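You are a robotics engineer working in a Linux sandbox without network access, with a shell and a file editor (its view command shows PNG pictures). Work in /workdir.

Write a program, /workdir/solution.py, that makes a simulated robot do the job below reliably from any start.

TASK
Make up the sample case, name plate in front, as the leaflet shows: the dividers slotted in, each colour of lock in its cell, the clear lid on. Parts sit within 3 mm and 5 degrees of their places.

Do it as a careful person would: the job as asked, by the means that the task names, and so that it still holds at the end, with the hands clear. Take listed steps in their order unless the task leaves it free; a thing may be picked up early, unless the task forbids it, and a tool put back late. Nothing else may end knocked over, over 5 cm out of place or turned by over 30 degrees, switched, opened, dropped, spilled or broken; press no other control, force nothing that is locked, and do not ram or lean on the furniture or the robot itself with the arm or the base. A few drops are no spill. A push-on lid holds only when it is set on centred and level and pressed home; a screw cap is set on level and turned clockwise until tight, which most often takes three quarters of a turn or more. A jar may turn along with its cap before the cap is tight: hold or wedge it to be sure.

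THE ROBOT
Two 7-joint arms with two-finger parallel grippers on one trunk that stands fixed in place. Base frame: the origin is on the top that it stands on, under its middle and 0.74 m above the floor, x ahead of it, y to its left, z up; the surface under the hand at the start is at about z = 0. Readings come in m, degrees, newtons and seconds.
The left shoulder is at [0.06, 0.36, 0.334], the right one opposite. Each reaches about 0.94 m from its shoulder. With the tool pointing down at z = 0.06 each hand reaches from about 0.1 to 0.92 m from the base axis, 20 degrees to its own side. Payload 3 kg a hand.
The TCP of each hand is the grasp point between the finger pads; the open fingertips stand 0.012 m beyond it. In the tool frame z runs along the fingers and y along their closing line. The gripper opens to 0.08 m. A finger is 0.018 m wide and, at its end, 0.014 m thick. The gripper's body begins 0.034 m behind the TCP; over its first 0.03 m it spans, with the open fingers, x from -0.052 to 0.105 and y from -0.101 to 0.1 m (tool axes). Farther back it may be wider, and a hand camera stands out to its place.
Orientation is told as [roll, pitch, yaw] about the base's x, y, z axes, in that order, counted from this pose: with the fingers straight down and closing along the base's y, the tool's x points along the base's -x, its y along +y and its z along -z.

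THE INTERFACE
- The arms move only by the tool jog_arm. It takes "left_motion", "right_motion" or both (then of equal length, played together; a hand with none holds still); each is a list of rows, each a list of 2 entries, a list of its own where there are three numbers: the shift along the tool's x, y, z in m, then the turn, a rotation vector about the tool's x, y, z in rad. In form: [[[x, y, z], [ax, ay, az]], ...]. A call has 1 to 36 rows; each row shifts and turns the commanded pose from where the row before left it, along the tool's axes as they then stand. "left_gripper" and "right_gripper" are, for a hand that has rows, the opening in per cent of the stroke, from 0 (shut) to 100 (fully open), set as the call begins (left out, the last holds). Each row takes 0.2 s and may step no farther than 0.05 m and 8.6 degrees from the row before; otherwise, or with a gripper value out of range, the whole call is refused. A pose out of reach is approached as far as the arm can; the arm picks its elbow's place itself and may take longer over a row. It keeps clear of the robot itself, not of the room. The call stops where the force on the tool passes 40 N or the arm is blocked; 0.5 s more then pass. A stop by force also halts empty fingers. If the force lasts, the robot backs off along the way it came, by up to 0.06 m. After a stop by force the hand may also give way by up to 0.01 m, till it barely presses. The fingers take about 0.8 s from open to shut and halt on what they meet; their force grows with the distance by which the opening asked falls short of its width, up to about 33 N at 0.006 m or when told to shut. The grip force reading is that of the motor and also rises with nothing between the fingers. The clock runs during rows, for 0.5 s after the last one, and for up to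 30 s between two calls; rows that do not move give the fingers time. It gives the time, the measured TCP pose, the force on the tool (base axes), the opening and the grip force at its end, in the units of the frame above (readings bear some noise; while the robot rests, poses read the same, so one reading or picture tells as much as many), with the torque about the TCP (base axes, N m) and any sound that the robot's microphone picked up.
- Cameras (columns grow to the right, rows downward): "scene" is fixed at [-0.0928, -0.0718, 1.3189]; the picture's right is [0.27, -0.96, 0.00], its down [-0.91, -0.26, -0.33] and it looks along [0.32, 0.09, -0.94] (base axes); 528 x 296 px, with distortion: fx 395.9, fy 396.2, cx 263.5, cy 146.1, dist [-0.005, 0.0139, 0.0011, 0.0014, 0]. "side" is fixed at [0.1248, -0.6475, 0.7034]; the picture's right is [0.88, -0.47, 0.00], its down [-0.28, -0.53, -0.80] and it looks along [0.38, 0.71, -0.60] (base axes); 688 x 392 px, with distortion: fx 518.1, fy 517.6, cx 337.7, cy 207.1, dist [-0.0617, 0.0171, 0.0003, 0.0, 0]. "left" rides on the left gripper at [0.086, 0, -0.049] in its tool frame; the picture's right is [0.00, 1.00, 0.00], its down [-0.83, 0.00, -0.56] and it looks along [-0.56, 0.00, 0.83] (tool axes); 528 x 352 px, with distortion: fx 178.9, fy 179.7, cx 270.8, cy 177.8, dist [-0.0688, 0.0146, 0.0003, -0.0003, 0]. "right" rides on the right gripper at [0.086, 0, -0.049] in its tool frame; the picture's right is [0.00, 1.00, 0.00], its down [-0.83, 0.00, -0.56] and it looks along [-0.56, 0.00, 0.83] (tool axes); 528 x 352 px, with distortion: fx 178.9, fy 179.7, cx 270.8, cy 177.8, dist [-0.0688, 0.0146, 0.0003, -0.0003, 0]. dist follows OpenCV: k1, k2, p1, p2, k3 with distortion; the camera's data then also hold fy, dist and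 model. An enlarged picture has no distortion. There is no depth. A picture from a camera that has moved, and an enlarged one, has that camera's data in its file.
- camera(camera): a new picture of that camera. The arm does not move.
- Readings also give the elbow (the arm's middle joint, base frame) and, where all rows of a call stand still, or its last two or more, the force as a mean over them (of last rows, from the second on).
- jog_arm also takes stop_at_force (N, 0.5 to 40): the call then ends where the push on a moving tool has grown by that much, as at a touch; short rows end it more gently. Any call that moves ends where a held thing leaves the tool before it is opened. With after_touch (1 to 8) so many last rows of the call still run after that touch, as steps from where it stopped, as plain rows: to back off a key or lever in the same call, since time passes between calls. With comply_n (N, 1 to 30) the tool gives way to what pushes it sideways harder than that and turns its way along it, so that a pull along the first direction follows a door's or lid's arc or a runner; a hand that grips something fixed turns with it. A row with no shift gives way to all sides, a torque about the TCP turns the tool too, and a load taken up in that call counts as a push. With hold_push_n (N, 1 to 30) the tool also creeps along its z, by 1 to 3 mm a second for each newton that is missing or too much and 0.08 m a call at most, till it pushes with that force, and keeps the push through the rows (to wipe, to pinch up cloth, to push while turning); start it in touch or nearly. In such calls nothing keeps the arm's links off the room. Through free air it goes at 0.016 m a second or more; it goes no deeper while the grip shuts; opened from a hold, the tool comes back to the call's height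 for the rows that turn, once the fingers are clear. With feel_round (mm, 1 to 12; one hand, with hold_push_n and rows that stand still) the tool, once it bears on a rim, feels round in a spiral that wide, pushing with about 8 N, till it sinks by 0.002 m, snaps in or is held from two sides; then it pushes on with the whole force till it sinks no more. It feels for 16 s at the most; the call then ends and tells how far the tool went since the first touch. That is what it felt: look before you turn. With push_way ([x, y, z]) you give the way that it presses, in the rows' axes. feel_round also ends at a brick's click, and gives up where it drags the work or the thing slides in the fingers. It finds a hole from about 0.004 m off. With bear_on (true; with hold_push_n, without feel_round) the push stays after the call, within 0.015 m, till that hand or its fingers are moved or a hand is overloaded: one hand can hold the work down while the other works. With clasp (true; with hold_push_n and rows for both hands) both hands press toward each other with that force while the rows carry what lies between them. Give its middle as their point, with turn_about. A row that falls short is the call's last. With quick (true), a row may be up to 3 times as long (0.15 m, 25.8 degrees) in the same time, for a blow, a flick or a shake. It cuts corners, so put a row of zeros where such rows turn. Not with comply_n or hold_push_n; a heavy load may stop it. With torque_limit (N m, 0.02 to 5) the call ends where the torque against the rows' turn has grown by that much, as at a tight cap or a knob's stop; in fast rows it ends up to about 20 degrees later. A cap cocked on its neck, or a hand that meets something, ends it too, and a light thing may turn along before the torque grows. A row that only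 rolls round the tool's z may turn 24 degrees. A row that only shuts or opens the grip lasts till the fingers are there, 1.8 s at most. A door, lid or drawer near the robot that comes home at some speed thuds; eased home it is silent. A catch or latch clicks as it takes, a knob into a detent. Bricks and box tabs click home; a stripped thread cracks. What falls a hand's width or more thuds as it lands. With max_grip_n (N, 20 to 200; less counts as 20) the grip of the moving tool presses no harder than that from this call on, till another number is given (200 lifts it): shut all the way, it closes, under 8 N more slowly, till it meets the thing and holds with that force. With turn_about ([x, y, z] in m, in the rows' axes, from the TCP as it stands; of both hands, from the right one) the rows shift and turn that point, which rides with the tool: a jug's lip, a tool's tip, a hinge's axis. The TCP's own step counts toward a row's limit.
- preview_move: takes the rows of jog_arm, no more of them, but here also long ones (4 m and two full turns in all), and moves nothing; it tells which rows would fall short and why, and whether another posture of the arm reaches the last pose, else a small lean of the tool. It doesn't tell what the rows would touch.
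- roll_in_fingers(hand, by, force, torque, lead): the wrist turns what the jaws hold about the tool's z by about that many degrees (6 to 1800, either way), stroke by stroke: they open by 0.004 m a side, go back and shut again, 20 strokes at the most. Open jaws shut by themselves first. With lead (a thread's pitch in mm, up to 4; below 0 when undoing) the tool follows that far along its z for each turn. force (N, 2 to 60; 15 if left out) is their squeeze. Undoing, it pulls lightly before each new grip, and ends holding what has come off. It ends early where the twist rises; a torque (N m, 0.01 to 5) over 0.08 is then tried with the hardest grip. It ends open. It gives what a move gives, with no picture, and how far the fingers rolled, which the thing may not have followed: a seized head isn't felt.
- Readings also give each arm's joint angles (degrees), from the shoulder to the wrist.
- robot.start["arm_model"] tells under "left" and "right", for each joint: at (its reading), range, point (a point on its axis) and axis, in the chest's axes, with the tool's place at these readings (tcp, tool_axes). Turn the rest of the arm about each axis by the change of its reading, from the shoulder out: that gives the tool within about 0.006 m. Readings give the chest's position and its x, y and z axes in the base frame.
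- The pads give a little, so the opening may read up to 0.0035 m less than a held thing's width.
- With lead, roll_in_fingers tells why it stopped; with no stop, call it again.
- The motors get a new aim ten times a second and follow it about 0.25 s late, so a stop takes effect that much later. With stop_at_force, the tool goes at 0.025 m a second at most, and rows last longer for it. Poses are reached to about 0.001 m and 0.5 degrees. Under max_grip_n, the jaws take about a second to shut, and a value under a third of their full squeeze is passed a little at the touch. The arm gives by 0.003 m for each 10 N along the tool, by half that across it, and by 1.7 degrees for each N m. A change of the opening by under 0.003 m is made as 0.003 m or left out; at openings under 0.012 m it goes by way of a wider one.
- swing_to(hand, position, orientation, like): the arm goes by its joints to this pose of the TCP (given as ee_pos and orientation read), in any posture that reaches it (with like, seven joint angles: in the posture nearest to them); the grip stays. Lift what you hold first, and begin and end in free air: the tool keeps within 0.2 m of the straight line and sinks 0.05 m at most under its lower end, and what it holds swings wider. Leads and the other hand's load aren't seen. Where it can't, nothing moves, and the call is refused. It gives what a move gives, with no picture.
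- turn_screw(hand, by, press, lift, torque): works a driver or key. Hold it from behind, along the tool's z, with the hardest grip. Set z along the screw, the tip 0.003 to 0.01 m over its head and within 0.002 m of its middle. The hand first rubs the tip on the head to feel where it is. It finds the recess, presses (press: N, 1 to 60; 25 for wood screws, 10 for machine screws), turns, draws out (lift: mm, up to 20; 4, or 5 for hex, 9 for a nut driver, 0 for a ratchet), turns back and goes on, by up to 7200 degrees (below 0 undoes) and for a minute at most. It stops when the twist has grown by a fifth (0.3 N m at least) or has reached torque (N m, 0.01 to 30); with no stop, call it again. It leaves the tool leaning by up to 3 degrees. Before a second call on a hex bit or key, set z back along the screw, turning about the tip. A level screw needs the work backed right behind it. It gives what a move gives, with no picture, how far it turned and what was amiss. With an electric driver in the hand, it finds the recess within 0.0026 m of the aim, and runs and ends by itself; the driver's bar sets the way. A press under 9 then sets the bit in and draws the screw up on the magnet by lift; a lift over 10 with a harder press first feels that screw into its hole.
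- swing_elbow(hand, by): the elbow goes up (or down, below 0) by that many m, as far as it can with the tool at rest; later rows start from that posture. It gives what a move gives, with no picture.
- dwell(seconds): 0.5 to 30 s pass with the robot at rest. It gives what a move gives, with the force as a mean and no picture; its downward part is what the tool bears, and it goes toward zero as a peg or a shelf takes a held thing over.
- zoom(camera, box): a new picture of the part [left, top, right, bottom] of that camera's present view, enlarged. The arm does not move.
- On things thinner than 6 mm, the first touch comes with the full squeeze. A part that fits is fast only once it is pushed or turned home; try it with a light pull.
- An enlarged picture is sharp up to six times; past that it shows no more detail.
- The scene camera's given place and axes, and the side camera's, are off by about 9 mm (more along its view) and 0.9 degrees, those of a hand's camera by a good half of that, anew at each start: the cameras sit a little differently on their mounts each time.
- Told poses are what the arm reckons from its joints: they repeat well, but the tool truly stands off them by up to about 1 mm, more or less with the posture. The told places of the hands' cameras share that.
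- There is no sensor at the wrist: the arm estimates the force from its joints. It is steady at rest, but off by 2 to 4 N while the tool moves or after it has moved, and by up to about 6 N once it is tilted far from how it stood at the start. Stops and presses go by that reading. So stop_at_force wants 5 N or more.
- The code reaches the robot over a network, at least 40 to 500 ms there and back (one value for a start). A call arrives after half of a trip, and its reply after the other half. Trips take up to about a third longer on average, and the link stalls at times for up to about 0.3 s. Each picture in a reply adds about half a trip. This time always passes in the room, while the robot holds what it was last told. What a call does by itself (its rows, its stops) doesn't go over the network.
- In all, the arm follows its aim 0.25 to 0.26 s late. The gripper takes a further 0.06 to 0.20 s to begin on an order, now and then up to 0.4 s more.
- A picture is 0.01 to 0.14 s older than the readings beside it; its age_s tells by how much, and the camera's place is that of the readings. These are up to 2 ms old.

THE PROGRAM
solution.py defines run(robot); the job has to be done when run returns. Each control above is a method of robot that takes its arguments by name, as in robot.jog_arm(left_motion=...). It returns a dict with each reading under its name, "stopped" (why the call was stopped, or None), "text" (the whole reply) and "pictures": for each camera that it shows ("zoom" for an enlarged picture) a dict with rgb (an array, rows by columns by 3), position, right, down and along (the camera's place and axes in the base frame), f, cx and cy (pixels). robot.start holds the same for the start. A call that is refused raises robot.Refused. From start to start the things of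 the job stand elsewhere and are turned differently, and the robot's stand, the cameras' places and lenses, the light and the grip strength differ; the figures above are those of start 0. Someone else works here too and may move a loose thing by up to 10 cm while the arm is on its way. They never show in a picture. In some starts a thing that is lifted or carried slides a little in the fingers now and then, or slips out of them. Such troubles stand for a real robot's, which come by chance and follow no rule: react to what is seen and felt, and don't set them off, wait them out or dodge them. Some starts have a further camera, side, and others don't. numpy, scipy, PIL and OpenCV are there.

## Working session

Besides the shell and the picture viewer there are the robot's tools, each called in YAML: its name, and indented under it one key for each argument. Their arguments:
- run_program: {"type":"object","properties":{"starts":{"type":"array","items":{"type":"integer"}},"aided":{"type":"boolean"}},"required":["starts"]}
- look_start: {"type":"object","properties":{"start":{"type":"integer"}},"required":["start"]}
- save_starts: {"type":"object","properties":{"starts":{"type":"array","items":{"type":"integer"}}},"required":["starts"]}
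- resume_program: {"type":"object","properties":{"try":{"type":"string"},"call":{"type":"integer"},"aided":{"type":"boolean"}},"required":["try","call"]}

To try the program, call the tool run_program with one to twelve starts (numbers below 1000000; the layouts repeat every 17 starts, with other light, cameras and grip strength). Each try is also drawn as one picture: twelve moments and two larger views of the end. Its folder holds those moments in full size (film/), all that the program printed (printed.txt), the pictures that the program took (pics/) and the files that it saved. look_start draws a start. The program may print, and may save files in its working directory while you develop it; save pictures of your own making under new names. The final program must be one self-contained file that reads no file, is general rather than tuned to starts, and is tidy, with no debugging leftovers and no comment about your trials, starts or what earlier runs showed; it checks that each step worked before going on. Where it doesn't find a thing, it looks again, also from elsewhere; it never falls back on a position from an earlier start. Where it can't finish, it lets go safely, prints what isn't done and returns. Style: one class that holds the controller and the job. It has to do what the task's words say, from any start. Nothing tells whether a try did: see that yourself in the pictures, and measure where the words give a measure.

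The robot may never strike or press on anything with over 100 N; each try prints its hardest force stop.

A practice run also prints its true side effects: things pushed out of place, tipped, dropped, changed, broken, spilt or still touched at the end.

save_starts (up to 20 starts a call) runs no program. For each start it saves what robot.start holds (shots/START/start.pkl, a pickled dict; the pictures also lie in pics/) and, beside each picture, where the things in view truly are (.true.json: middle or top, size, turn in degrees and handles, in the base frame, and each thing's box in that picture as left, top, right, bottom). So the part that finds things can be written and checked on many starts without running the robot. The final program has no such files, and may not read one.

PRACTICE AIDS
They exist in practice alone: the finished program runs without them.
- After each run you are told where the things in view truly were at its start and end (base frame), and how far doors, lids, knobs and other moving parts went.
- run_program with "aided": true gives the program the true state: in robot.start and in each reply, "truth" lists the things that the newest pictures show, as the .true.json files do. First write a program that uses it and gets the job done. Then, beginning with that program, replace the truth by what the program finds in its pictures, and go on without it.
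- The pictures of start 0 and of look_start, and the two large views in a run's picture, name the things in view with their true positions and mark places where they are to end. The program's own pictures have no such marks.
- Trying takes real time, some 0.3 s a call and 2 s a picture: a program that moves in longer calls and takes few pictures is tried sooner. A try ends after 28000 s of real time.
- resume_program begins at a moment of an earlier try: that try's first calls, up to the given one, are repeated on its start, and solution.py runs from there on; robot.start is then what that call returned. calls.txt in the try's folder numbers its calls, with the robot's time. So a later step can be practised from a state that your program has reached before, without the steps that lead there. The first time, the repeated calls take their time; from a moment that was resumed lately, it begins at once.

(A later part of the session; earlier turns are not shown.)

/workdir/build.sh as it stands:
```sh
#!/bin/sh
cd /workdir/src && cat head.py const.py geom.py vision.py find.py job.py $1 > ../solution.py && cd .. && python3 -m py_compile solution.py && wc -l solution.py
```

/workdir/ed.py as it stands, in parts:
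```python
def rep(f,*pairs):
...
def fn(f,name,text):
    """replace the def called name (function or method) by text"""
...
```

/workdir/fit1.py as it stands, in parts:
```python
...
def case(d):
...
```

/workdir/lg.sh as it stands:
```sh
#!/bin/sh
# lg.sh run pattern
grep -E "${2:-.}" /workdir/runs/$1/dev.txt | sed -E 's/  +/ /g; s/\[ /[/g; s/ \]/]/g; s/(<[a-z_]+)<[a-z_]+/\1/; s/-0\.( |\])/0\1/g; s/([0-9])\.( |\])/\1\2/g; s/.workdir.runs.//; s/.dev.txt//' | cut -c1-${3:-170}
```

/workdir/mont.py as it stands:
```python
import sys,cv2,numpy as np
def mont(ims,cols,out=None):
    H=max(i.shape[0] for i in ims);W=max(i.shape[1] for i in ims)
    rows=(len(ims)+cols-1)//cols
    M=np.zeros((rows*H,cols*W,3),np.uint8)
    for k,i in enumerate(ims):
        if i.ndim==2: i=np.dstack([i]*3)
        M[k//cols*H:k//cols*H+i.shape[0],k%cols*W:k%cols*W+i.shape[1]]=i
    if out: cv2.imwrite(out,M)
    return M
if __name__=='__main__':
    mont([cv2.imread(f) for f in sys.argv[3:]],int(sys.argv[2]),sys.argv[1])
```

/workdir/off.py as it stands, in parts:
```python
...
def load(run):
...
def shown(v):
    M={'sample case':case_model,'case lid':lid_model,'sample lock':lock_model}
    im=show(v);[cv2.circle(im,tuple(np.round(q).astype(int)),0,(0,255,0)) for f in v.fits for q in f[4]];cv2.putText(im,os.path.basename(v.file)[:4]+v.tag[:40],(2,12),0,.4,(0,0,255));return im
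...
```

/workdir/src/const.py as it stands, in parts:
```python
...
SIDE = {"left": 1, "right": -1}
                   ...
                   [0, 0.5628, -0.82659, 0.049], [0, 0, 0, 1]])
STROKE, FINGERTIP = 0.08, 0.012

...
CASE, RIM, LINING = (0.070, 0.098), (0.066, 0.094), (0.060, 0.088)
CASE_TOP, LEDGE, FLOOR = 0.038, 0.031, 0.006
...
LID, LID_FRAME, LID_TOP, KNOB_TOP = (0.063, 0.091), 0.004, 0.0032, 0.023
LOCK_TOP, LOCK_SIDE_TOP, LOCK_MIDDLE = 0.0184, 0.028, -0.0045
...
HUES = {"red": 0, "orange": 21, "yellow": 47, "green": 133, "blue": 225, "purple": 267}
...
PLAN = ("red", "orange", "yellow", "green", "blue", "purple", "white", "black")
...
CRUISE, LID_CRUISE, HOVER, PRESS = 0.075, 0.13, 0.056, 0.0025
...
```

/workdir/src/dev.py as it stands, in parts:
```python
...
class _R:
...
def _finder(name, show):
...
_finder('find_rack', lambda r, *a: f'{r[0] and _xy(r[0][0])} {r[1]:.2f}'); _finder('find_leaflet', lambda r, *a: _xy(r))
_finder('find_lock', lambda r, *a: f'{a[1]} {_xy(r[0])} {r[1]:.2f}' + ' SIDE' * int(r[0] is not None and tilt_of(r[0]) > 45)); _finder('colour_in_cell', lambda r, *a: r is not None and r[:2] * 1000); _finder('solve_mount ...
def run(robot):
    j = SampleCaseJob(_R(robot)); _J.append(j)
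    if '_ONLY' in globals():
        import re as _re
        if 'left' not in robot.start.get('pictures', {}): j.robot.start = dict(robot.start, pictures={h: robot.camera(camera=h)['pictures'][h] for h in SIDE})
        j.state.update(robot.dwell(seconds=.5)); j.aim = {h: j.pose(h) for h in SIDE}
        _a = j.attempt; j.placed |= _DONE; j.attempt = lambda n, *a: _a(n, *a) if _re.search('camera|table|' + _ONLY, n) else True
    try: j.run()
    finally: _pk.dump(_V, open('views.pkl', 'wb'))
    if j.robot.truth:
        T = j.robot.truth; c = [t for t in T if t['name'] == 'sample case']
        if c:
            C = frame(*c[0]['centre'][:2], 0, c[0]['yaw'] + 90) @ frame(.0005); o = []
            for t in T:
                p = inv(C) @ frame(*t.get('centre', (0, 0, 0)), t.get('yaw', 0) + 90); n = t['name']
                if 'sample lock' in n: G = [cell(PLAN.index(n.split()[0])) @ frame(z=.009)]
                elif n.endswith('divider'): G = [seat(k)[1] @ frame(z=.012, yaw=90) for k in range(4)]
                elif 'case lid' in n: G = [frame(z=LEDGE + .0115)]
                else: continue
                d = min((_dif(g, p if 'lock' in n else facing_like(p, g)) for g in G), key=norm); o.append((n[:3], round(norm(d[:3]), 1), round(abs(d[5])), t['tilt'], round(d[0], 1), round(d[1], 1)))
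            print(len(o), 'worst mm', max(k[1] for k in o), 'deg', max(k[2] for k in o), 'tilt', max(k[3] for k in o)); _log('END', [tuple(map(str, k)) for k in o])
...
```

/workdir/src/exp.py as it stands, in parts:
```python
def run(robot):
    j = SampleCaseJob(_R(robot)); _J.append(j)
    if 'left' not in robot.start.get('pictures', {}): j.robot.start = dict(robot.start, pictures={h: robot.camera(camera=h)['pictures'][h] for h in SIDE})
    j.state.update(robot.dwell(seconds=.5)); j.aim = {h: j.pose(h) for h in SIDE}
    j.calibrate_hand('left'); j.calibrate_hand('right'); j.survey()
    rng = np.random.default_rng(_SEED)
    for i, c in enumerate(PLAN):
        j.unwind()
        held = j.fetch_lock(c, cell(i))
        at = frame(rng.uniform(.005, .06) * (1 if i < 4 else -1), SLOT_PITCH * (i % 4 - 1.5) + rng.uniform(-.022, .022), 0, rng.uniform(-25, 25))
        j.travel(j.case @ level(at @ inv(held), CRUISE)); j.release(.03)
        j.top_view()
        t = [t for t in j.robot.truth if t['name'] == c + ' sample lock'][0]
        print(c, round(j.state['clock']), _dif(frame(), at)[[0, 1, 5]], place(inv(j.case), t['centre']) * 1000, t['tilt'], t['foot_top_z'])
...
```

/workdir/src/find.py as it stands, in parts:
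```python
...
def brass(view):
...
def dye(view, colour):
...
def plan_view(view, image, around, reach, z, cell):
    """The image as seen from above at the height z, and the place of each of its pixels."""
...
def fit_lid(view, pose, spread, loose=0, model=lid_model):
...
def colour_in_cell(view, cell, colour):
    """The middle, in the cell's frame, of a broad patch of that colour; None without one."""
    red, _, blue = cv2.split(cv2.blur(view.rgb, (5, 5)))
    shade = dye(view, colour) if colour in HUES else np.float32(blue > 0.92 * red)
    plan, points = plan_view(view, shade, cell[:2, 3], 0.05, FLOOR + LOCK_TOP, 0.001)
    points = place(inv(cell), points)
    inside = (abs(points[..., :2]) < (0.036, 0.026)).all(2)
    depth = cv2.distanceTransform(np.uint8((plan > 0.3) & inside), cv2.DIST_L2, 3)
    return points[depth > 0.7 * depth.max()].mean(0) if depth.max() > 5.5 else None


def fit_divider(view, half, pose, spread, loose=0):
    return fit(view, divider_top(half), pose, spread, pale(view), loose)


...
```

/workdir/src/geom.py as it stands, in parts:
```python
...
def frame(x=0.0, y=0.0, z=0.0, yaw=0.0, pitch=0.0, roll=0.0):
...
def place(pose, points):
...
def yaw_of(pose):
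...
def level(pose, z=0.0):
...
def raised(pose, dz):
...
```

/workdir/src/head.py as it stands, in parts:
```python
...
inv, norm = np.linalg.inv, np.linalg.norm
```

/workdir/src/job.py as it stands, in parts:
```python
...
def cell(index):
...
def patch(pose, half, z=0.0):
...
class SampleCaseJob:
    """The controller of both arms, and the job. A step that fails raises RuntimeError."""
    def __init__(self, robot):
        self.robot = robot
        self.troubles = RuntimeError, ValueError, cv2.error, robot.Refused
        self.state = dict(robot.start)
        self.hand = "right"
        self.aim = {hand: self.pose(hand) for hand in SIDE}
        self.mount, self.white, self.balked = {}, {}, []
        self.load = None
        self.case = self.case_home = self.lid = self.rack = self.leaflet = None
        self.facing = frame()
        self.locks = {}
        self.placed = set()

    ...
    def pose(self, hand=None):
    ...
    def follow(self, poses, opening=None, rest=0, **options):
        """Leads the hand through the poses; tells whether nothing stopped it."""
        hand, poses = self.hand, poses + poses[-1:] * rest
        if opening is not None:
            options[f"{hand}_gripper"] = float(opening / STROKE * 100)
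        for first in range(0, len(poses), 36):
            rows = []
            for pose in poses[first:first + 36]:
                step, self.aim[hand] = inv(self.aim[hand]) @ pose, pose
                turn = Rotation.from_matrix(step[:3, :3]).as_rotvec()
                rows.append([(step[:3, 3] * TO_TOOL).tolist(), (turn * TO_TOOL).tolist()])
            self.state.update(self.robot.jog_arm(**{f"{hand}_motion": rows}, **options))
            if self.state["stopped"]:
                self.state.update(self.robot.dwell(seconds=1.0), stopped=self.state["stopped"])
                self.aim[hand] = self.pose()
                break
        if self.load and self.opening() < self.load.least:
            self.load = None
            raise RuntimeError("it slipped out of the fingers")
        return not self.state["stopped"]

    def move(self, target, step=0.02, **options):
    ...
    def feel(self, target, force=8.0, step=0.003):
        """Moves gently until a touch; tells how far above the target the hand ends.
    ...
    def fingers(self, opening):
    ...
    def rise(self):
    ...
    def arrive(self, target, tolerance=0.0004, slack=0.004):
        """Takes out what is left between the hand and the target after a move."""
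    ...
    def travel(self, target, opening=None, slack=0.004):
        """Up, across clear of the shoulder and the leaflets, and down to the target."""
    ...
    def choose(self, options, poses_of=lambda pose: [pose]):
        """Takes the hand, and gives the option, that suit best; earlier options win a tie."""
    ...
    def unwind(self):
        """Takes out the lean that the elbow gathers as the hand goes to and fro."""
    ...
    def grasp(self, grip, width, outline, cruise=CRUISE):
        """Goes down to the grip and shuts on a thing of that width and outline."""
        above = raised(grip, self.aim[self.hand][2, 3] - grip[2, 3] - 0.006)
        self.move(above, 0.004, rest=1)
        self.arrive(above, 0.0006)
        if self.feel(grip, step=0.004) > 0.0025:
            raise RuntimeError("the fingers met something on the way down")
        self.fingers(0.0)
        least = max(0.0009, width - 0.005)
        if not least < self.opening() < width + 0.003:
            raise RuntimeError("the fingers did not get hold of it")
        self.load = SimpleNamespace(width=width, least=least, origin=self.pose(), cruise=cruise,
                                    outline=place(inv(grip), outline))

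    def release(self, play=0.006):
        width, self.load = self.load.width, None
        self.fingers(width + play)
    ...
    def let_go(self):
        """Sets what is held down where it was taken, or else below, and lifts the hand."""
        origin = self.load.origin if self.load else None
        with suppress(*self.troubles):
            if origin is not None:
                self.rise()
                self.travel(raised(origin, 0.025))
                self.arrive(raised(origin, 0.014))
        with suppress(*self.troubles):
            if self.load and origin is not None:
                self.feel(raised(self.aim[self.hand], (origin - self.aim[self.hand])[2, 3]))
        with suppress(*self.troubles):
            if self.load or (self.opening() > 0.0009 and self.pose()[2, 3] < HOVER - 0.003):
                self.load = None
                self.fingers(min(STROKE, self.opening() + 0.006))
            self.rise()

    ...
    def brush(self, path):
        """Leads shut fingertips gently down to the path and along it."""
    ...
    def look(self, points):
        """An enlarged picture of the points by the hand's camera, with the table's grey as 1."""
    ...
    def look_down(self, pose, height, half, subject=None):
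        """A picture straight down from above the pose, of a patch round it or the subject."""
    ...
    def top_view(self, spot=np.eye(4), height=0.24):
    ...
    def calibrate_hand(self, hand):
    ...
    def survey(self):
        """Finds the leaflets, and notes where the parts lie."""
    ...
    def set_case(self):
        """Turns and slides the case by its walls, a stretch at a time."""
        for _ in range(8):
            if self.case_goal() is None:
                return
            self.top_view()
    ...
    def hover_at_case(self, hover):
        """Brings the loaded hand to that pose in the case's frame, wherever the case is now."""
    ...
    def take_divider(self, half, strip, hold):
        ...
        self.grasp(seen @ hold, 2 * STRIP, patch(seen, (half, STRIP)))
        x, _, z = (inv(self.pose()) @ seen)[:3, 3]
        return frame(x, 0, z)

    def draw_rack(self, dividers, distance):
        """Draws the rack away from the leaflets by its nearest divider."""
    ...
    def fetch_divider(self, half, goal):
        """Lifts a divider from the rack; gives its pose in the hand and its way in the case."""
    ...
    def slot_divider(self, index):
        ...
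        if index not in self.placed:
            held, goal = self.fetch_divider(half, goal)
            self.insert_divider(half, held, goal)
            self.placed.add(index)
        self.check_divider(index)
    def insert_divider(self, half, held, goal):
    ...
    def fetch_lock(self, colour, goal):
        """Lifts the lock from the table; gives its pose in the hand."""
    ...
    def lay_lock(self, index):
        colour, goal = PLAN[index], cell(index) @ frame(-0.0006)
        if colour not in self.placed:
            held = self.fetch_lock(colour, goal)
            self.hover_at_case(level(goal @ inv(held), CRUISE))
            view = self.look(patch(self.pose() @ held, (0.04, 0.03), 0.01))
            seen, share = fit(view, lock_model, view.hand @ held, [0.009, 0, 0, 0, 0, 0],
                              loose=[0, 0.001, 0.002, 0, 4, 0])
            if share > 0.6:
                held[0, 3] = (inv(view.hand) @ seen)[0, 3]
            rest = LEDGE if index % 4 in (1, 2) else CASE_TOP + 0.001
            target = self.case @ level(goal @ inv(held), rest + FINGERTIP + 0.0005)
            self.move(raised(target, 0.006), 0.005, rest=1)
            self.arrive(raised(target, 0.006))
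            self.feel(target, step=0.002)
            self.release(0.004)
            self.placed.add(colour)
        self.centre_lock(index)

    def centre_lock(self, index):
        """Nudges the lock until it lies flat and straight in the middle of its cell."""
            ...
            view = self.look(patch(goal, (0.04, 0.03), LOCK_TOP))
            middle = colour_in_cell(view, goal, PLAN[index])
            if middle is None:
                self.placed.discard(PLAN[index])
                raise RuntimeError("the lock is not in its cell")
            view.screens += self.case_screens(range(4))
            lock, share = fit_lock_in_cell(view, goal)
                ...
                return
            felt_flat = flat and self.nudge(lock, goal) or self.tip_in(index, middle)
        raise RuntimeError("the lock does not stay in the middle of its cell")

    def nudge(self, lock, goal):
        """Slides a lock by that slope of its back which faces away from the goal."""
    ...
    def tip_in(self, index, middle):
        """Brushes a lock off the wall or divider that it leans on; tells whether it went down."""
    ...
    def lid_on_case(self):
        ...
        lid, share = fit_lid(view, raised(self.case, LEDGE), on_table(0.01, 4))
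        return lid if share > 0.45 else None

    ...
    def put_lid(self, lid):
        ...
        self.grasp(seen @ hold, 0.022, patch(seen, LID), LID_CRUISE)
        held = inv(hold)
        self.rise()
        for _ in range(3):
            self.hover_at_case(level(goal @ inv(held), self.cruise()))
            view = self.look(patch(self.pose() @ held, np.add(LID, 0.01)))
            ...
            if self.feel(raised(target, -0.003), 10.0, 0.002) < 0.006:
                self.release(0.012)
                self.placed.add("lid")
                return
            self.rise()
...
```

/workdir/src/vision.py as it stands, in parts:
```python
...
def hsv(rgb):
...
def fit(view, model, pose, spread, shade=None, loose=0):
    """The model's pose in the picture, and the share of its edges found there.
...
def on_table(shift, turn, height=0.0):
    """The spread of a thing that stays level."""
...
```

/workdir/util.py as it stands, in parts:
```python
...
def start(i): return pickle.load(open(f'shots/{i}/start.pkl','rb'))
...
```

View /workdir/v/a.png

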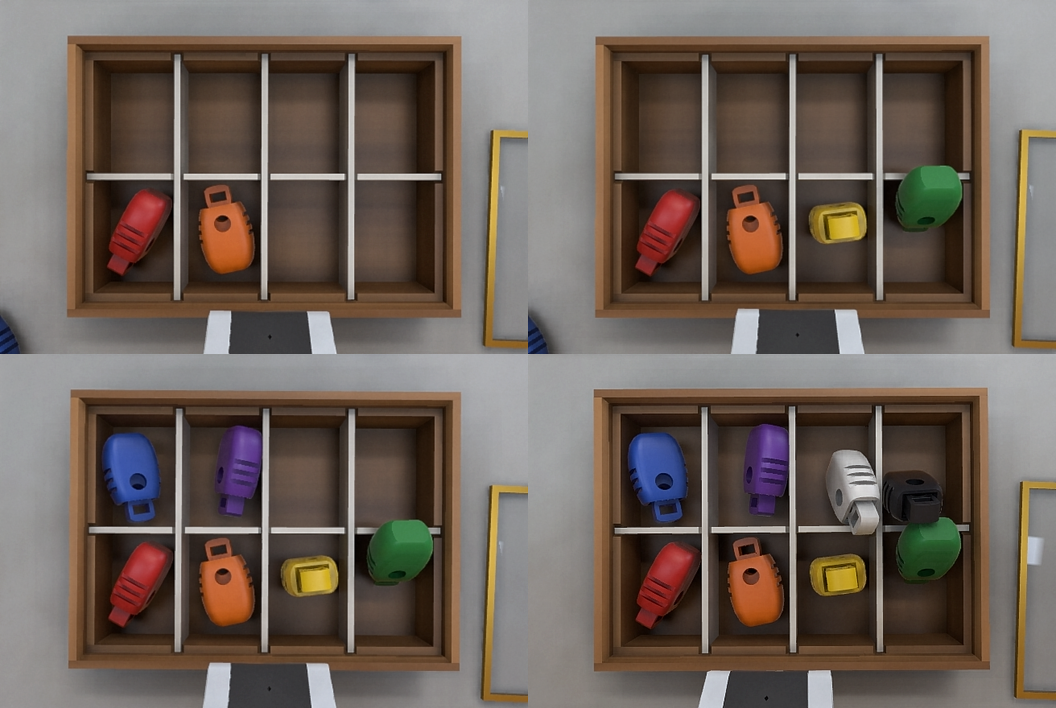

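```bash
cd /workdir && cat > e6.py <<'EOF'
from ed import *
fn('find','colour_in_cell','''
def colour_patch(view, pose, half, colour):
    """The middle, in the pose's frame, of a broad patch of that colour in the case, or None."""
    red, _, blue = cv2.split(cv2.blur(view.rgb, (5, 5)))
    _, saturation, value = hsv(view.rgb)
    grey = (blue > 0.92 * red) & (saturation < 0.4) & ((value > 0.62) == (colour == "white"))
    shade = dye(view, colour) if colour in HUES else np.float32(grey)
    plan, points = plan_view(view, shade, pose[:2, 3], norm(half), FLOOR + LOCK_TOP, 0.001)
    points = place(inv(pose), points)
    inside = (abs(points[..., :2]) < half).all(2)
    depth = cv2.distanceTransform(np.uint8((plan > 0.3) & inside), cv2.DIST_L2, 3)
    return points[depth > 0.7 * depth.max()].mean(0) if depth.max() > 5.5 else None
''')
EOF
python3 e6.py; cat > t18.py <<'EOF'
from off import *
import collections,inspect
src=open('src/find.py').read();a=src.index('def colour_patch');b=src.index('def fit_divider')
exec(src[a:b].replace('return points[depth > 0.7 * depth.max()].mean(0) if depth.max() > 5.5 else None','return depth.max()').replace('colour_patch','dep'))
R=collections.defaultdict(list)
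for run in sorted(glob.glob('runs/0[23][1258]_start*')):
    if run[5:8] not in('025','028','031','032'): continue
    V=load(run)
    for i,v in enumerate(V):
        if 'top_view' in v.tag and v.truth and (i%3==0 or '032' in run):
            T={t['name'].split()[0]:place(inv(v.case),t['centre']) for t in v.truth if 'sample lock' in t['name'] or 'case lid' in t['name']}
            C=[t for t in v.truth if t['name']=='sample case']
            if not C or norm(C[0]['centre'][:2]-v.case[:2,3])>.004: continue
            ins=lambda c:c in T and (abs(T[c][:2])<LINING).all()
            if ins('clear'): continue
            for c in PLAN: R[c,'in' if ins(c) else 'out'].append((round(float(dep(v,v.case,RIM,c)),1),run[-10:],i))
        if v.tag.startswith('centre_lock') and v.fits:
            g=v.fits[-1][1];k=int(np.argmin([norm((inv(v.case)@g-cell(k))[:2,3]) for k in range(8)]))
            if k>5: R[PLAN[k],'cell'].append((round(float(dep(v,g,(.036,.026),PLAN[k])),1),run[-10:],i))
for k in sorted(R): v=sorted(R[k]); print(k,len(v),v[-3:] if k[1]=='out' else v[:3],np.median([x[0] for x in v]))
EOF
python3 t18.py
```

```text
('black', 'cell') 113 [(9.6, '25_start62', 82), (9.6, '28_start75', 89), (9.6, '28_start77', 86)] 11.9
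('black', 'in') 123 [(6.7, '32_start88', 34), (8.5, '25_start66', 108), (10.0, '28_start68', 87)] 12.4
('black', 'out') 157 [(3.8, '31_start80', 81), (3.8, '31_start89', 87), (4.6, '28_start69', 93)] 1.9
('blue', 'in') 187 [(12.4, '28_start71', 69), (12.8, '25_start61', 84), (12.8, '25_start62', 69)] 13.4
('blue', 'out') 93 [(0.0, '32_start88', 15), (0.0, '32_start88', 19), (0.0, '32_start88', 22)] 0.0
('green', 'in') 207 [(7.1, '25_start59', 102), (7.6, '28_start71', 96), (7.6, '28_start71', 114)] 11.5
('green', 'out') 73 [(0.0, '32_start88', 12), (0.0, '32_start88', 15), (0.0, '32_start88', 19)] 0.0
('orange', 'in') 251 [(6.6, '28_start69', 87), (7.0, '31_start86', 72), (7.1, '28_start71', 108)] 11.3
('orange', 'out') 29 [(0.0, '31_start89', 12), (0.0, '31_start89', 39), (0.0, '32_start88', 12)] 0.0
('purple', 'in') 171 [(10.5, '25_start62', 69), (10.5, '28_start77', 105), (10.5, '32_start88', 34)] 11.5
('purple', 'out') 109 [(0.0, '32_start88', 19), (0.0, '32_start88', 22), (0.0, '32_start88', 25)] 0.0
('red', 'in') 277 [(7.1, '28_start69', 72), (7.4, '31_start86', 63), (8.1, '25_start54', 69)] 13.4
('red', 'out') 3 [(0.0, '25_start55', 12), (0.0, '28_start72', 15), (0.0, '31_start89', 12)] 0.0
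('white', 'cell') 100 [(10.5, '25_start53', 86), (10.5, '25_start54', 86), (10.5, '25_start55', 78)] 10.9
('white', 'in') 149 [(9.3, '25_start53', 96), (9.6, '32_start88', 31), (10.5, '25_start54', 99)] 11.6
('white', 'out') 131 [(4.8, '31_start84', 36), (5.2, '31_start86', 36), (5.6, '31_start83', 69)] 2.7
('yellow', 'in') 231 [(7.5, '28_start69', 93), (7.5, '28_start69', 117), (8.1, '31_start86', 84)] 13.8
('yellow', 'out') 49 [(0.0, '32_start88', 12), (0.0, '32_start88', 15), (1.0, '31_start89', 39)] 0.0
```

```bash
cd /workdir && cat > e7.py <<'EOF'
from ed import *
rep('find','depth.max() > 5.5','depth.max() > 6')
rep('job','''        self.locks = {}
        self.placed = set()''','''        self.locks, self.taken_at = {}, {}
        self.placed = set()''',
'''        self.fingers(0.0)
        least = max(0.0009, width - 0.005)
        if not least < self.opening() < width + 0.003:
            raise RuntimeError("the fingers did not get hold of it")
        self.load = SimpleNamespace(width=width, least=least, origin=self.pose(), cruise=cruise,
                                    outline=place(inv(grip), outline))
''','''        self.fingers(0.0)
        if not max(EMPTY, width - 0.005) < self.opening() < width + 0.003:
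            raise RuntimeError("the fingers did not get hold of it")
        self.carry(width, outline, cruise, self.pose())

    def carry(self, width, outline, cruise, origin):
        self.load = SimpleNamespace(width=width, outline=place(inv(self.pose()), outline),
                                    cruise=cruise, origin=origin)
''',
'self.opening() < self.load.least:','self.opening() < max(EMPTY, self.load.width - 0.005):',
'self.opening() > 0.0009 and','self.opening() > EMPTY and',
'''        x, _, z = (inv(self.pose()) @ seen)[:3, 3]
        self.rise()
        return frame(x, 0, z, yaw_of(hold))
''','''        self.taken_at[colour] = self.pose()
        x, _, z = (inv(self.pose()) @ seen)[:3, 3]
        self.rise()
        return frame(x, 0, z, yaw_of(hold))

    def fish_out(self, colour):
        """Takes a lock that has fallen into the case back out; tells whether it is out."""
        spot = frame()
        for _ in range(2):
            middle = colour_patch(self.top_view(spot), self.case, RIM, colour)
            if middle is None:
                return True
            spot = frame(*middle[:2], LEDGE + FINGERTIP)
        grip = self.choose([self.case @ spot @ frame(yaw=yaw) for yaw in (0, 180)],
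                           lambda grip: [grip, self.taken_at[colour]])
        for opening in (0.042, 0.026):
            self.travel(raised(grip, 0.03), opening)
            self.feel(grip)
            self.fingers(0.0)
            if self.opening() > 0.006:
                origin = level(self.taken_at[colour], self.pose()[2, 3] - FLOOR)
                self.carry(self.opening(), patch(level(grip), (0.02, 0.014)), 0.105, origin)
                self.let_go()
                self.brush([level(origin, 0.045) @ frame(x) for x in (0.03, -0.02)])
                return True
        return False
''',
'''        if colour not in self.placed:
            held = self.fetch_lock(colour, goal)
            self.hover_at_case(level(goal @ inv(held), CRUISE))
            view = self.look(patch(self.pose() @ held, (0.04, 0.03), 0.01))
            seen, share = fit(view, lock_model, view.hand @ held, [0.009, 0, 0, 0, 0, 0],
                              loose=[0, 0.001, 0.002, 0, 4, 0])
            if share > 0.6:
                held[0, 3] = (inv(view.hand) @ seen)[0, 3]
            rest = LEDGE if index % 4 in (1, 2) else CASE_TOP + 0.001
            target = self.case @ level(goal @ inv(held), rest + FINGERTIP + 0.0005)
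            self.move(raised(target, 0.006), 0.005, rest=1)
            self.arrive(raised(target, 0.006))
            self.feel(target, step=0.002)
            self.release(0.004)
            self.placed.add(colour)
        self.centre_lock(index)
''','''        if colour not in self.placed and (colour not in self.taken_at or self.fish_out(colour)):
            self.insert_lock(index, self.fetch_lock(colour, goal), goal)
        self.placed.add(colour)
        self.centre_lock(index)

    def insert_lock(self, index, held, goal):
        """Lowers the lock into its cell as far as the fingers go, and lets go of it."""
        self.hover_at_case(level(goal @ inv(held), CRUISE))
        view = self.look(patch(self.pose() @ held, (0.04, 0.03), 0.01))
        seen, share = fit(view, lock_model, view.hand @ held, [0.009, 0, 0, 0, 0, 0],
                          loose=[0, 0.001, 0.002, 0, 4, 0])
        if share > 0.6:
            held[0, 3] = (inv(view.hand) @ seen)[0, 3]
        rest = LEDGE if index % 4 in (1, 2) else CASE_TOP + 0.001
        target = self.case @ level(goal @ inv(held), rest + FINGERTIP + 0.0005)
        self.move(raised(target, 0.006), 0.005, rest=1)
        self.arrive(raised(target, 0.006))
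        self.feel(target, step=0.002)
        self.release(0.004)
''',
'''            middle = colour_in_cell(view, goal, PLAN[index])
            if middle is None:
                self.placed.discard(PLAN[index])
                raise RuntimeError("the lock is not in its cell")
''','''            middle = colour_patch(view, goal, (0.036, 0.026), PLAN[index])
            if middle is None:
                break
''',
'''            felt_flat = flat and self.nudge(lock, goal) or self.tip_in(index, middle)
        raise RuntimeError("the lock does not stay in the middle of its cell")''',
'''            felt_flat = (flat and self.nudge(lock, goal)) or self.tip_in(index, middle)
            if count >= 2 and not felt_flat:
                break
        self.placed.discard(PLAN[index])
        raise RuntimeError(f"the {PLAN[index]} lock does not lie flat in the middle of its cell")''',
'''            held, goal = self.fetch_divider(half, goal)
            self.insert_divider(half, held, goal)
            self.placed.add(index)''','''            held, goal = self.fetch_divider(half, goal)
            self.placed.add(index)
            self.insert_divider(half, held, goal)''',
'''        held = inv(hold)
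        self.rise()
''','''        held = inv(hold)
        self.rise()
        self.placed.add("lid")
''',
'''                self.release(0.012)
                self.placed.add("lid")
''','''                self.release(0.012)
''',
'''        for _ in range(8):
            try:''','''        for _ in range(10):
            try:''')
rep('const','STROKE, FINGERTIP = 0.08, 0.012','STROKE, EMPTY, FINGERTIP = 0.08, 0.0009, 0.012')
rep('dev',"_finder('colour_in_cell'","_finder('colour_patch'","j.placed |= _DONE;","j.placed |= _DONE; j.taken_at.update(globals().get('_TAKEN', {}));")
EOF
python3 e7.py; cat > t19.py <<'EOF'
from off import *
o=[];w=[]
for run in sorted(glob.glob('runs/031_start*'))+sorted(glob.glob('runs/028_start*')):
    V=load(run);I=[i for i,v in enumerate(V) if 'top_view' in v.tag]
    for i in I[-6:]:
        v=V[i];s=fit_lid(v,raised(v.case,LEDGE),on_table(.01,4))[1]
        pl,_=plan_view(v,brass(v),v.case[:2,3],.007,LEDGE+KNOB_TOP,.001)
        (w if any(f[0]=='case lid' for f in v.fits) else o).append((round(float(s),2),round(float(pl.mean()),2)))
print(sorted(o)[-8:],max(x[1] for x in o));print(sorted(w))
EOF
python3 t19.py; tail -3 runs/032_start88/calls.txt
```

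```text
[(0.38, 0.51), (0.39, 0.0), (0.39, 0.0), (0.39, 0.09), (0.4, 0.0), (0.4, 0.2), (0.42, 0.18), (0.44, 0.0)] 0.66
[(0.67, 1.0), (0.69, 1.0), (0.72, 1.0), (0.76, 0.99), (0.77, 1.0), (0.79, 1.0), (0.84, 1.0), (0.85, 1.0), (0.85, 1.0), (0.87, 1.0), (0.87, 1.0), (0.89, 1.0), (0.91, 1.0), (0.92, 1.0), (0.92, 1.0), (0.92, 1.0), (0.97, 1.0), (0.98, 1.0), (0.98, 1.0), (1.0, 0.82), (1.0, 1.0), (1.0, 1.0), (1.0, 1.0)]
282 782.8 s jog_arm
283 786.9 s jog_arm
284 787.2 s zoom
```

```bash
cd /workdir && cat > e8.py <<'EOF'
from ed import *
rep('job','''        return lid if share > 0.45 else None''','''        knob = plan_view(view, brass(view), lid[:2, 3], 0.007, LEDGE + KNOB_TOP, 0.001)[0].mean()
        return lid if share + knob / 4 > 0.62 else None''')
EOF
python3 e8.py; cp src/exp.py src/exp_drop.py; cat > src/exp.py <<'EOF'

def run(robot):
    j = SampleCaseJob(_R(robot)); _J.append(j)
    if 'left' not in robot.start.get('pictures', {}): j.robot.start = dict(robot.start, pictures={h: robot.camera(camera=h)['pictures'][h] for h in SIDE})
    j.state.update(robot.dwell(seconds=.5)); j.aim = {h: j.pose(h) for h in SIDE}
    j.calibrate_hand('left'); j.calibrate_hand('right'); j.survey()
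    P = ((.48, -.023, 180), (.405, -.075, -7), (.47, -.19, 111), (.407, .05, 27), (.385, -.183, 39), (.48, -.116, 195), (.412, -.014, 13), (.48, .061, 200))
    for c, p in zip(PLAN, P):
        j.taken_at[c] = frame(p[0], p[1], .0175, p[2] - 180 * (p[2] > 170))
        j.unwind()
        try: r = j.fish_out(c)
        except RuntimeError as e: r = e; j.let_go()
        j.look_down(frame(.35, -.05), .35, (.25, .3))
        t = [t for t in j.robot.truth if t['name'] == c + ' sample lock']
        print(c, r, round(j.state['clock']), t and (t[0]['centre'], t[0]['tilt']))
EOF
./build.sh "dev.py exp.py"
```

```text
1611 solution.py
```

resume_program:
  try: "032_start88"
  call: 284
  aided: true

```text
start 88: the program ran to its end; ended at 1259 s after 202 calls; force stops 2, the hardest at 40 N; side effects: none; picture: runs/033_start88/film.png
truly, at the start (base frame, m): sample case middle [0.27, -0.037, 0.019], turned -84.0 degrees; long divider middle [0.49, 0.22, 0.017], turned -91.0 degrees; short divider middle [0.394, 0.222, 0.017], turned -91.0 degrees; short divider middle [0.426, 0.221, 0.017], turned -91.0 degrees; short divider middle [0.458, 0.22, 0.017], turned -91.0 degrees; red sample lock middle [0.493, -0.023, 0.009], turned -93.0 degrees; orange sample lock middle [0.405, -0.075, 0.009], turned -97.0 degrees; yellow sample lock middle [0.489, -0.19, 0.009], turned 21.0 degrees; green sample lock middle [0.407, 0.05, 0.009], turned -63.0 degrees; blue sample lock middle [0.385, -0.183, 0.009], turned -51.0 degrees; purple sample lock middle [0.493, -0.116, 0.009], turned -75.0 degrees; white sample lock middle [0.412, -0.014, 0.009], turned -77.0 degrees; black sample lock middle [0.485, 0.061, 0.009], turned -69.0 degrees; clear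 case lid middle [0.287, 0.189, 0.012], turned -86.0 degrees; sample leaflet middle [0.641, 0.076, 0.133], turned -90.0 degrees; large spring middle [0.43, -0.283, 0.021], turned -90.0 degrees
truly, at the end (base frame, m): sample case middle [0.27, -0.029, 0.019], turned -85.0 degrees; long divider middle [0.27, -0.029, 0.018], turned -85.0 degrees; short divider middle [0.266, 0.016, 0.018], turned -175.0 degrees; short divider middle [0.27, -0.029, 0.018], turned -175.0 degrees; short divider middle [0.274, -0.074, 0.018], turned -175.0 degrees; red sample lock middle [0.306, -0.094, 0.02], turned 157.0 degrees; orange sample lock middle [0.3, -0.048, 0.015], turned -73.0 degrees; yellow sample lock middle [0.297, -0.009, 0.025], turned 5.0 degrees; green sample lock middle [0.397, 0.042, 0.009], turned -46.0 degrees; blue sample lock middle [0.249, -0.103, 0.018], turned 106.0 degrees; purple sample lock middle [0.241, -0.062, 0.019], turned 98.0 degrees; white sample lock middle [0.246, 0.0, 0.026], turned -173.0 degrees; black sample lock middle [0.449, 0.051, 0.009], turned -68.0 degrees; clear case lid middle [0.287, 0.189, 0.012], turned -86.0 degrees; sample leaflet middle [0.641, 0.076, 0.133], turned -90.0 degrees; large spring middle [0.43, -0.283, 0.021], turned -90.0 degrees
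red False 927 ([0.307, -0.1, 0.02], 90)
orange False 964 ([0.3, -0.054, 0.015], 180)
yellow True 1018 ([0.38, -0.049, 0.241], 55)
green True 1076 ([0.397, 0.042, 0.009], 0)
blue False 1118 ([0.249, -0.103, 0.018], 152)
purple False 1161 ([0.241, -0.062, 0.019], 133)
white False 1201 ([0.246, -0.002, 0.026], 92)
black True 1258 ([0.449, 0.051, 0.009], 180)
```

```bash
cd /workdir && ./lg.sh 033_start88 'feel|colour_patch|SOUND|held thing' 90 | head -70
```

```text
[10 t894] colour_patch [25.3 -66.3]
[11 t897] colour_patch [25.8 -65.8]
[11 t901] STOP follow<move stopped in row 11 (right hand): the force on the tool changed b
[11 t906] STOP follow<move stopped in row 3 (right hand): the force on the tool changed by
[11 t909] feel fish_out 6.7 [0.3 0.3 6.7 -0.1 -0.2 0.1] [0.5, -1.0, 1.7]
[11 t913] STOP follow<move stopped in row 11 (right hand): the force on the tool changed b
[11 t918] STOP follow<move stopped in row 2 (right hand): the force on the tool changed by
[11 t921] feel fish_out 6.7 [0 0.1 6.7 0.3 0.2 0] [0.5, -0.8, 0.8]
[13 t937] colour_patch [38.6 -19]
[14 t940] colour_patch [39.1 -19.1]
[14 t944] STOP follow<move stopped in row 10 (right hand): the force on the tool changed b
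[14 t948] STOP follow<move stopped in row 3 (right hand): the force on the tool changed by
[14 t951] feel fish_out 11.3 [-0.1 0.4 11.3 0.1 0 -0.1] [1.2, 0.2, 2.1]
[14 t958] feel fish_out 0.2 [0.1 -0.4 0.2 0.1 0 -0.1] [0.2, 0.0, 1.2]
[16 t974] colour_patch [24.3 24.6]
[17 t977] colour_patch [23.2 23.9]
[17 t981] STOP follow<move stopped in row 9 (right hand): the force on the tool changed by
[17 t985] STOP follow<move stopped in row 3 (right hand): the force on the tool changed by
[17 t988] STOP follow<move stopped in row 3 (right hand): the force on the tool changed by
[17 t992] feel fish_out 5.4 [0.3 0.2 5.4 0.2 -0.4 0.1] [0.8, -1.8, 1.5]
[17 t1002] STOP follow<move stopped in row 6 (right hand): the force on the tool changed b
[17 t1006] STOP follow<move stopped in row 2 (right hand): the force on the tool changed b
[17 t1010] feel brush<fish_out 4.5 [0.1 0.8 4.5 -0.1 0.3 0.5] [-0.1, -0.6, 1.5]
[19 t1028] colour_patch [9.7 76.7]
[20 t1031] colour_patch [7.7 71.6]
[20 t1035] STOP follow<move stopped in row 11 (right hand): the force on the tool changed 
[20 t1040] STOP follow<move stopped in row 3 (right hand): the force on the tool changed b
[20 t1043] feel fish_out 6.8 [-0.4 -0.5 6.8 0.1 0.1 0] [-0.2, -0.8, 1.5]
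[20 t1057] feel let_go<fish_out 0.1 [0.3 -1.3 0.1 0.2 0.2 -0.2] [-0.1, -0.7, 0.5]
[20 t1065] feel brush<fish_out 0.7 [0.6 -0.8 0.7 -0.2 0.1 -0.2] [0.7, 0.4, 0.9]
[22 t1086] colour_patch [-37.3 -72.3]
[23 t1089] colour_patch [-32.3 -72]
[23 t1093] STOP follow<move stopped in row 11 (right hand): the force on the tool changed 
[23 t1098] STOP follow<move stopped in row 3 (right hand): the force on the tool changed b
[23 t1101] feel fish_out 6.7 [0.1 0 6.7 0.1 0.1 -0.1] [0.2, 0.4, 0.7]
[23 t1105] STOP follow<move stopped in row 11 (right hand): the force on the tool changed 
[23 t1109] STOP follow<move stopped in row 2 (right hand): the force on the tool changed b
[23 t1112] feel fish_out 6.8 [0 0.2 6.8 -0.2 -0.1 0.1] [0.3, -0.8, 0.8]
[27 t1136] colour_patch [-37.1 -30.2]
[28 t1139] colour_patch [-36.5 -30.7]
[28 t1146] feel fish_out 0.5 [-0.1 -0.4 0.5 0 0.1 -0.2] [-0.3, 0.0, 0.6]
[28 t1154] feel fish_out 0.0 [0.3 -0.1 0 -0.1 0.1 -0.1] [-0.4, 0.4, 0.9]
[30 t1171] colour_patch [-28.5 30.8]
[31 t1174] colour_patch [-27.8 28.9]
[31 t1178] STOP follow<move stopped in row 5 (right hand): the force on the tool changed b
[31 t1182] STOP follow<move stopped in row 3 (right hand): the force on the tool changed b
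[31 t1184] feel fish_out 22.2 [0.6 0 22.2 0.2 -0.2 -0.1] [0.1, 0.7, 1.9]
[31 t1188] STOP follow<move stopped in row 5 (right hand): the force on the tool changed b
[31 t1192] STOP follow<move stopped in row 3 (right hand): the force on the tool changed b
[31 t1195] feel fish_out 22.2 [-0.7 0.5 22.2 0.1 0.1 0] [1.0, 0.8, 1.5]
[33 t1211] colour_patch [-30.6 63.3]
[34 t1214] colour_patch [-26.9 61.5]
[34 t1218] STOP follow<move stopped in row 10 (right hand): the force on the tool changed 
[34 t1222] STOP follow<move stopped in row 3 (right hand): the force on the tool changed b
[34 t1225] feel fish_out 11.6 [0.1 0.1 11.6 0 0.2 -0.2] [0.6, 0.8, 1.4]
[34 t1240] feel let_go<fish_out 0.0 [0 0.4 0 0 -0.1 0.2] [1.1, 0.3, 1.5]
[34 t1248] feel brush<fish_out -0.2 [0 0.2 -0.2 -0.1 0.2 0.2] [0.8, -0.1, 1.5]
```

```bash
cd /workdir && wc -l src/*.py && cat build.sh ed.py && cat src/head.py src/const.py src/geom.py
```

```text
   40 src/const.py
   88 src/dev.py
   15 src/exp.py
   16 src/exp_drop.py
  206 src/find.py
   71 src/geom.py
   21 src/head.py
  843 src/job.py
  327 src/vision.py
 1627 total
#!/bin/sh
cd /workdir/src && cat head.py const.py geom.py vision.py find.py job.py $1 > ../solution.py && cd .. && python3 -m py_compile solution.py && wc -l solution.py
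def rep(f,*pairs):
    p='/workdir/src/'+f+'.py';s=open(p).read()
    for a,b in zip(pairs[::2],pairs[1::2]):
        assert s.count(a)==1,(s.count(a),a)
        s=s.replace(a,b)
    open(p,'w').write(s)
def fn(f,name,text):
    """replace the def called name (function or method) by text"""
    import re
    p='/workdir/src/'+f+'.py';s=open(p).read()
    m=re.search(r'^( *)def '+name+r'\(',s,re.M);ind=len(m.group(1));L=s[m.start():].split('\n');n=1
    while n<len(L) and (not L[n].strip() or len(L[n])-len(L[n].lstrip())>ind): n+=1
    while not L[n-1].strip(): n-=1
    rest='\n'.join(L[n:])
    open(p,'w').write(s[:m.start()]+(text.strip('\n')+'\n'+rest if text else rest.lstrip('\n')))
"""Makes up the sample case: dividers slotted in, each lock in its cell, the lid on.

Lengths are in metres, angles in degrees, poses are 4 x 4 matrices in the base frame.
A hand's frame has the TCP at its origin, z up the fingers, y along their closing
line and x away from the hand's camera. A thing's frame has its origin in the middle
of its underside. Its x points away from the name plate (case, lid), along the strip
(divider), toward the long divider (rack) or toward the plunger (lock).
"""
import itertools
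from contextlib import suppress
from functools import partial
from types import SimpleNamespace

import cv2
import numpy as np
from scipy.ndimage import gaussian_filter1d, maximum_filter1d
from scipy.optimize import least_squares
from scipy.spatial.transform import Rotation

inv, norm = np.linalg.inv, np.linalg.norm

# The robot.
SIDE = {"left": 1, "right": -1}
SHOULDER = np.array([0.06, 0.36])
WRIST_MIDDLE = -45.0
TO_TOOL = np.array([-1.0, 1.0, -1.0])
CAMERA = np.array([[0, 0.82659, 0.5628, -0.086], [1, 0, 0, 0],
                   [0, 0.5628, -0.82659, 0.049], [0, 0, 0, 1]])
STROKE, EMPTY, FINGERTIP = 0.08, 0.0009, 0.012

# The parts, as half sizes and heights.
CASE, RIM, LINING = (0.070, 0.098), (0.066, 0.094), (0.060, 0.088)
CASE_TOP, LEDGE, FLOOR = 0.038, 0.031, 0.006
SLOT_PITCH, ROW_OFFSET = 0.04475, 0.03075
LONG, SHORT, STRIP, STRIP_TOP = 0.0915, 0.0635, 0.0015, 0.024
RACK, RACK_TOP = (0.056, 0.040), 0.005
LID, LID_FRAME, LID_TOP, KNOB_TOP = (0.063, 0.091), 0.004, 0.0032, 0.023
LOCK_TOP, LOCK_SIDE_TOP, LOCK_MIDDLE = 0.0184, 0.028, -0.0045
LOCK_FOOTPRINT = [[(-0.0236, -0.013, -1), (0.0236, 0.013, 1)]]
LOCK_X = np.array([-23.6, -22.1, -20.1, -16.6, -11.6, -5.6, 0.4, 6.4, 12.4]) / 1000
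LOCK_HALF_WIDTH = np.array([7.9, 10.1, 11.7, 13.2, 14.3, 14.8, 14.5, 13.4, 11.3]) / 1000
LOCK_HALF_HEIGHT = np.array([6.5, 8.0, 8.7, 9.1, 9.2, 9.2, 9.2, 9.0, 8.2]) / 1000

RACK_SLOTS = (-0.048, -0.016, 0.016, 0.048)
HUES = {"red": 0, "orange": 21, "yellow": 47, "green": 133, "blue": 225, "purple": 267}

# What the leaflet shows, as seen from the name plate: the back row, then the front row.
PLAN = ("red", "orange", "yellow", "green", "blue", "purple", "white", "black")

# The leaflets lean back behind the parts, and a wall stands behind them.
LEAFLET_SLOPE, LEAFLET_DEPTH = 0.53, 0.17

# How the hands work.
HAND_OUTLINE = np.array([(x, side * y, z) for side in (1, -1) for x, y, z in (
    (0.046, 0.012, 0.034), (0.012, 0.096, 0.034), (-0.012, 0.096, 0.034), (-0.105, 0.03, 0.034),
    (0.03, 0.055, 0.034), (-0.06, 0.05, 0.034), (0.009, 0.033, -FINGERTIP),
    (0.06, 0.04, 0.11), (0.06, 0.04, 0.2), (0.05, 0.05, 0.3), (-0.05, 0.05, 0.3))])
CRUISE, LID_CRUISE, HOVER, PRESS = 0.075, 0.13, 0.056, 0.0025
READY, PARKED = (0.54, -55, 0.13), (0.38, 30, 0.34)
LOOKOUTS = ((0.39, -0.06), (0.39, 0.2), (0.28, 0.08), (0.28, -0.15), (0.3, 0.33), (0.39, -0.3))


# ---------------------------------------------------------------- geometry

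def frame(x=0.0, y=0.0, z=0.0, yaw=0.0, pitch=0.0, roll=0.0):
    pose = np.eye(4)
    pose[:3, :3] = Rotation.from_euler("xyz", [roll, pitch, yaw], degrees=True).as_matrix()
    pose[:3, 3] = x, y, z
    return pose


def place(pose, points):
    return np.asarray(points, float) @ pose[:3, :3].T + pose[:3, 3]


def wrap(angle, period=360.0):
    return (angle + period / 2) % period - period / 2


def yaw_of(pose):
    return np.degrees(np.arctan2(pose[1, 0], pose[0, 0]))


def tilt_of(pose):
    return np.degrees(np.arccos(np.clip(pose[2, 2], -1, 1)))


def level(pose, z=0.0):
    return frame(pose[0, 3], pose[1, 3], z, yaw_of(pose))


def raised(pose, dz):
    return frame(z=dz) @ pose


def apart(a, b):
    """The distance and the angle between two poses."""
    turn = Rotation.from_matrix(a[:3, :3].T @ b[:3, :3])
    return norm(a[:3, 3] - b[:3, 3]), np.degrees(turn.magnitude())


def near(a, b, distance, angle=180):
    return bool(np.all(np.less_equal(apart(a, b), (distance, angle))))


def straight(a, b, step):
    """Poses that lead from a to b in a straight line."""
    distance, angle = apart(a, b)
    count = int(max(distance / step, angle / min(8.0, step * 800))) + 1
    turn = Rotation.from_matrix(a[:3, :3].T @ b[:3, :3]).as_rotvec()
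    poses = []
    for share in np.arange(1, count + 1) / count:
        pose = np.eye(4)
        pose[:3, :3] = a[:3, :3] @ Rotation.from_rotvec(turn * share).as_matrix()
        pose[:3, 3] = a[:3, 3] + share * (b[:3, 3] - a[:3, 3])
        poses.append(pose)
    return poses


def polar(hand, pose):
    """Radius and bearing from the shoulder, height, wrist turn, pitch and roll."""
    dx, dy = pose[:2, 3] - SHOULDER * [1, SIDE[hand]]
    bearing = np.degrees(np.arctan2(dy, dx))
    roll, pitch, yaw = Rotation.from_matrix(pose[:3, :3]).as_euler("xyz", degrees=True)
    wrist = wrap(SIDE[hand] * (yaw - bearing) - WRIST_MIDDLE) + WRIST_MIDDLE
    return np.array([np.hypot(dx, dy), bearing, pose[2, 3], wrist, pitch, roll])


def from_polar(hand, radius, bearing, z, wrist, pitch, roll):
    x, y = SHOULDER * [1, SIDE[hand]] + frame(yaw=bearing)[:2, 0] * radius
    return frame(x, y, z, bearing + SIDE[hand] * wrist, pitch, roll)
```

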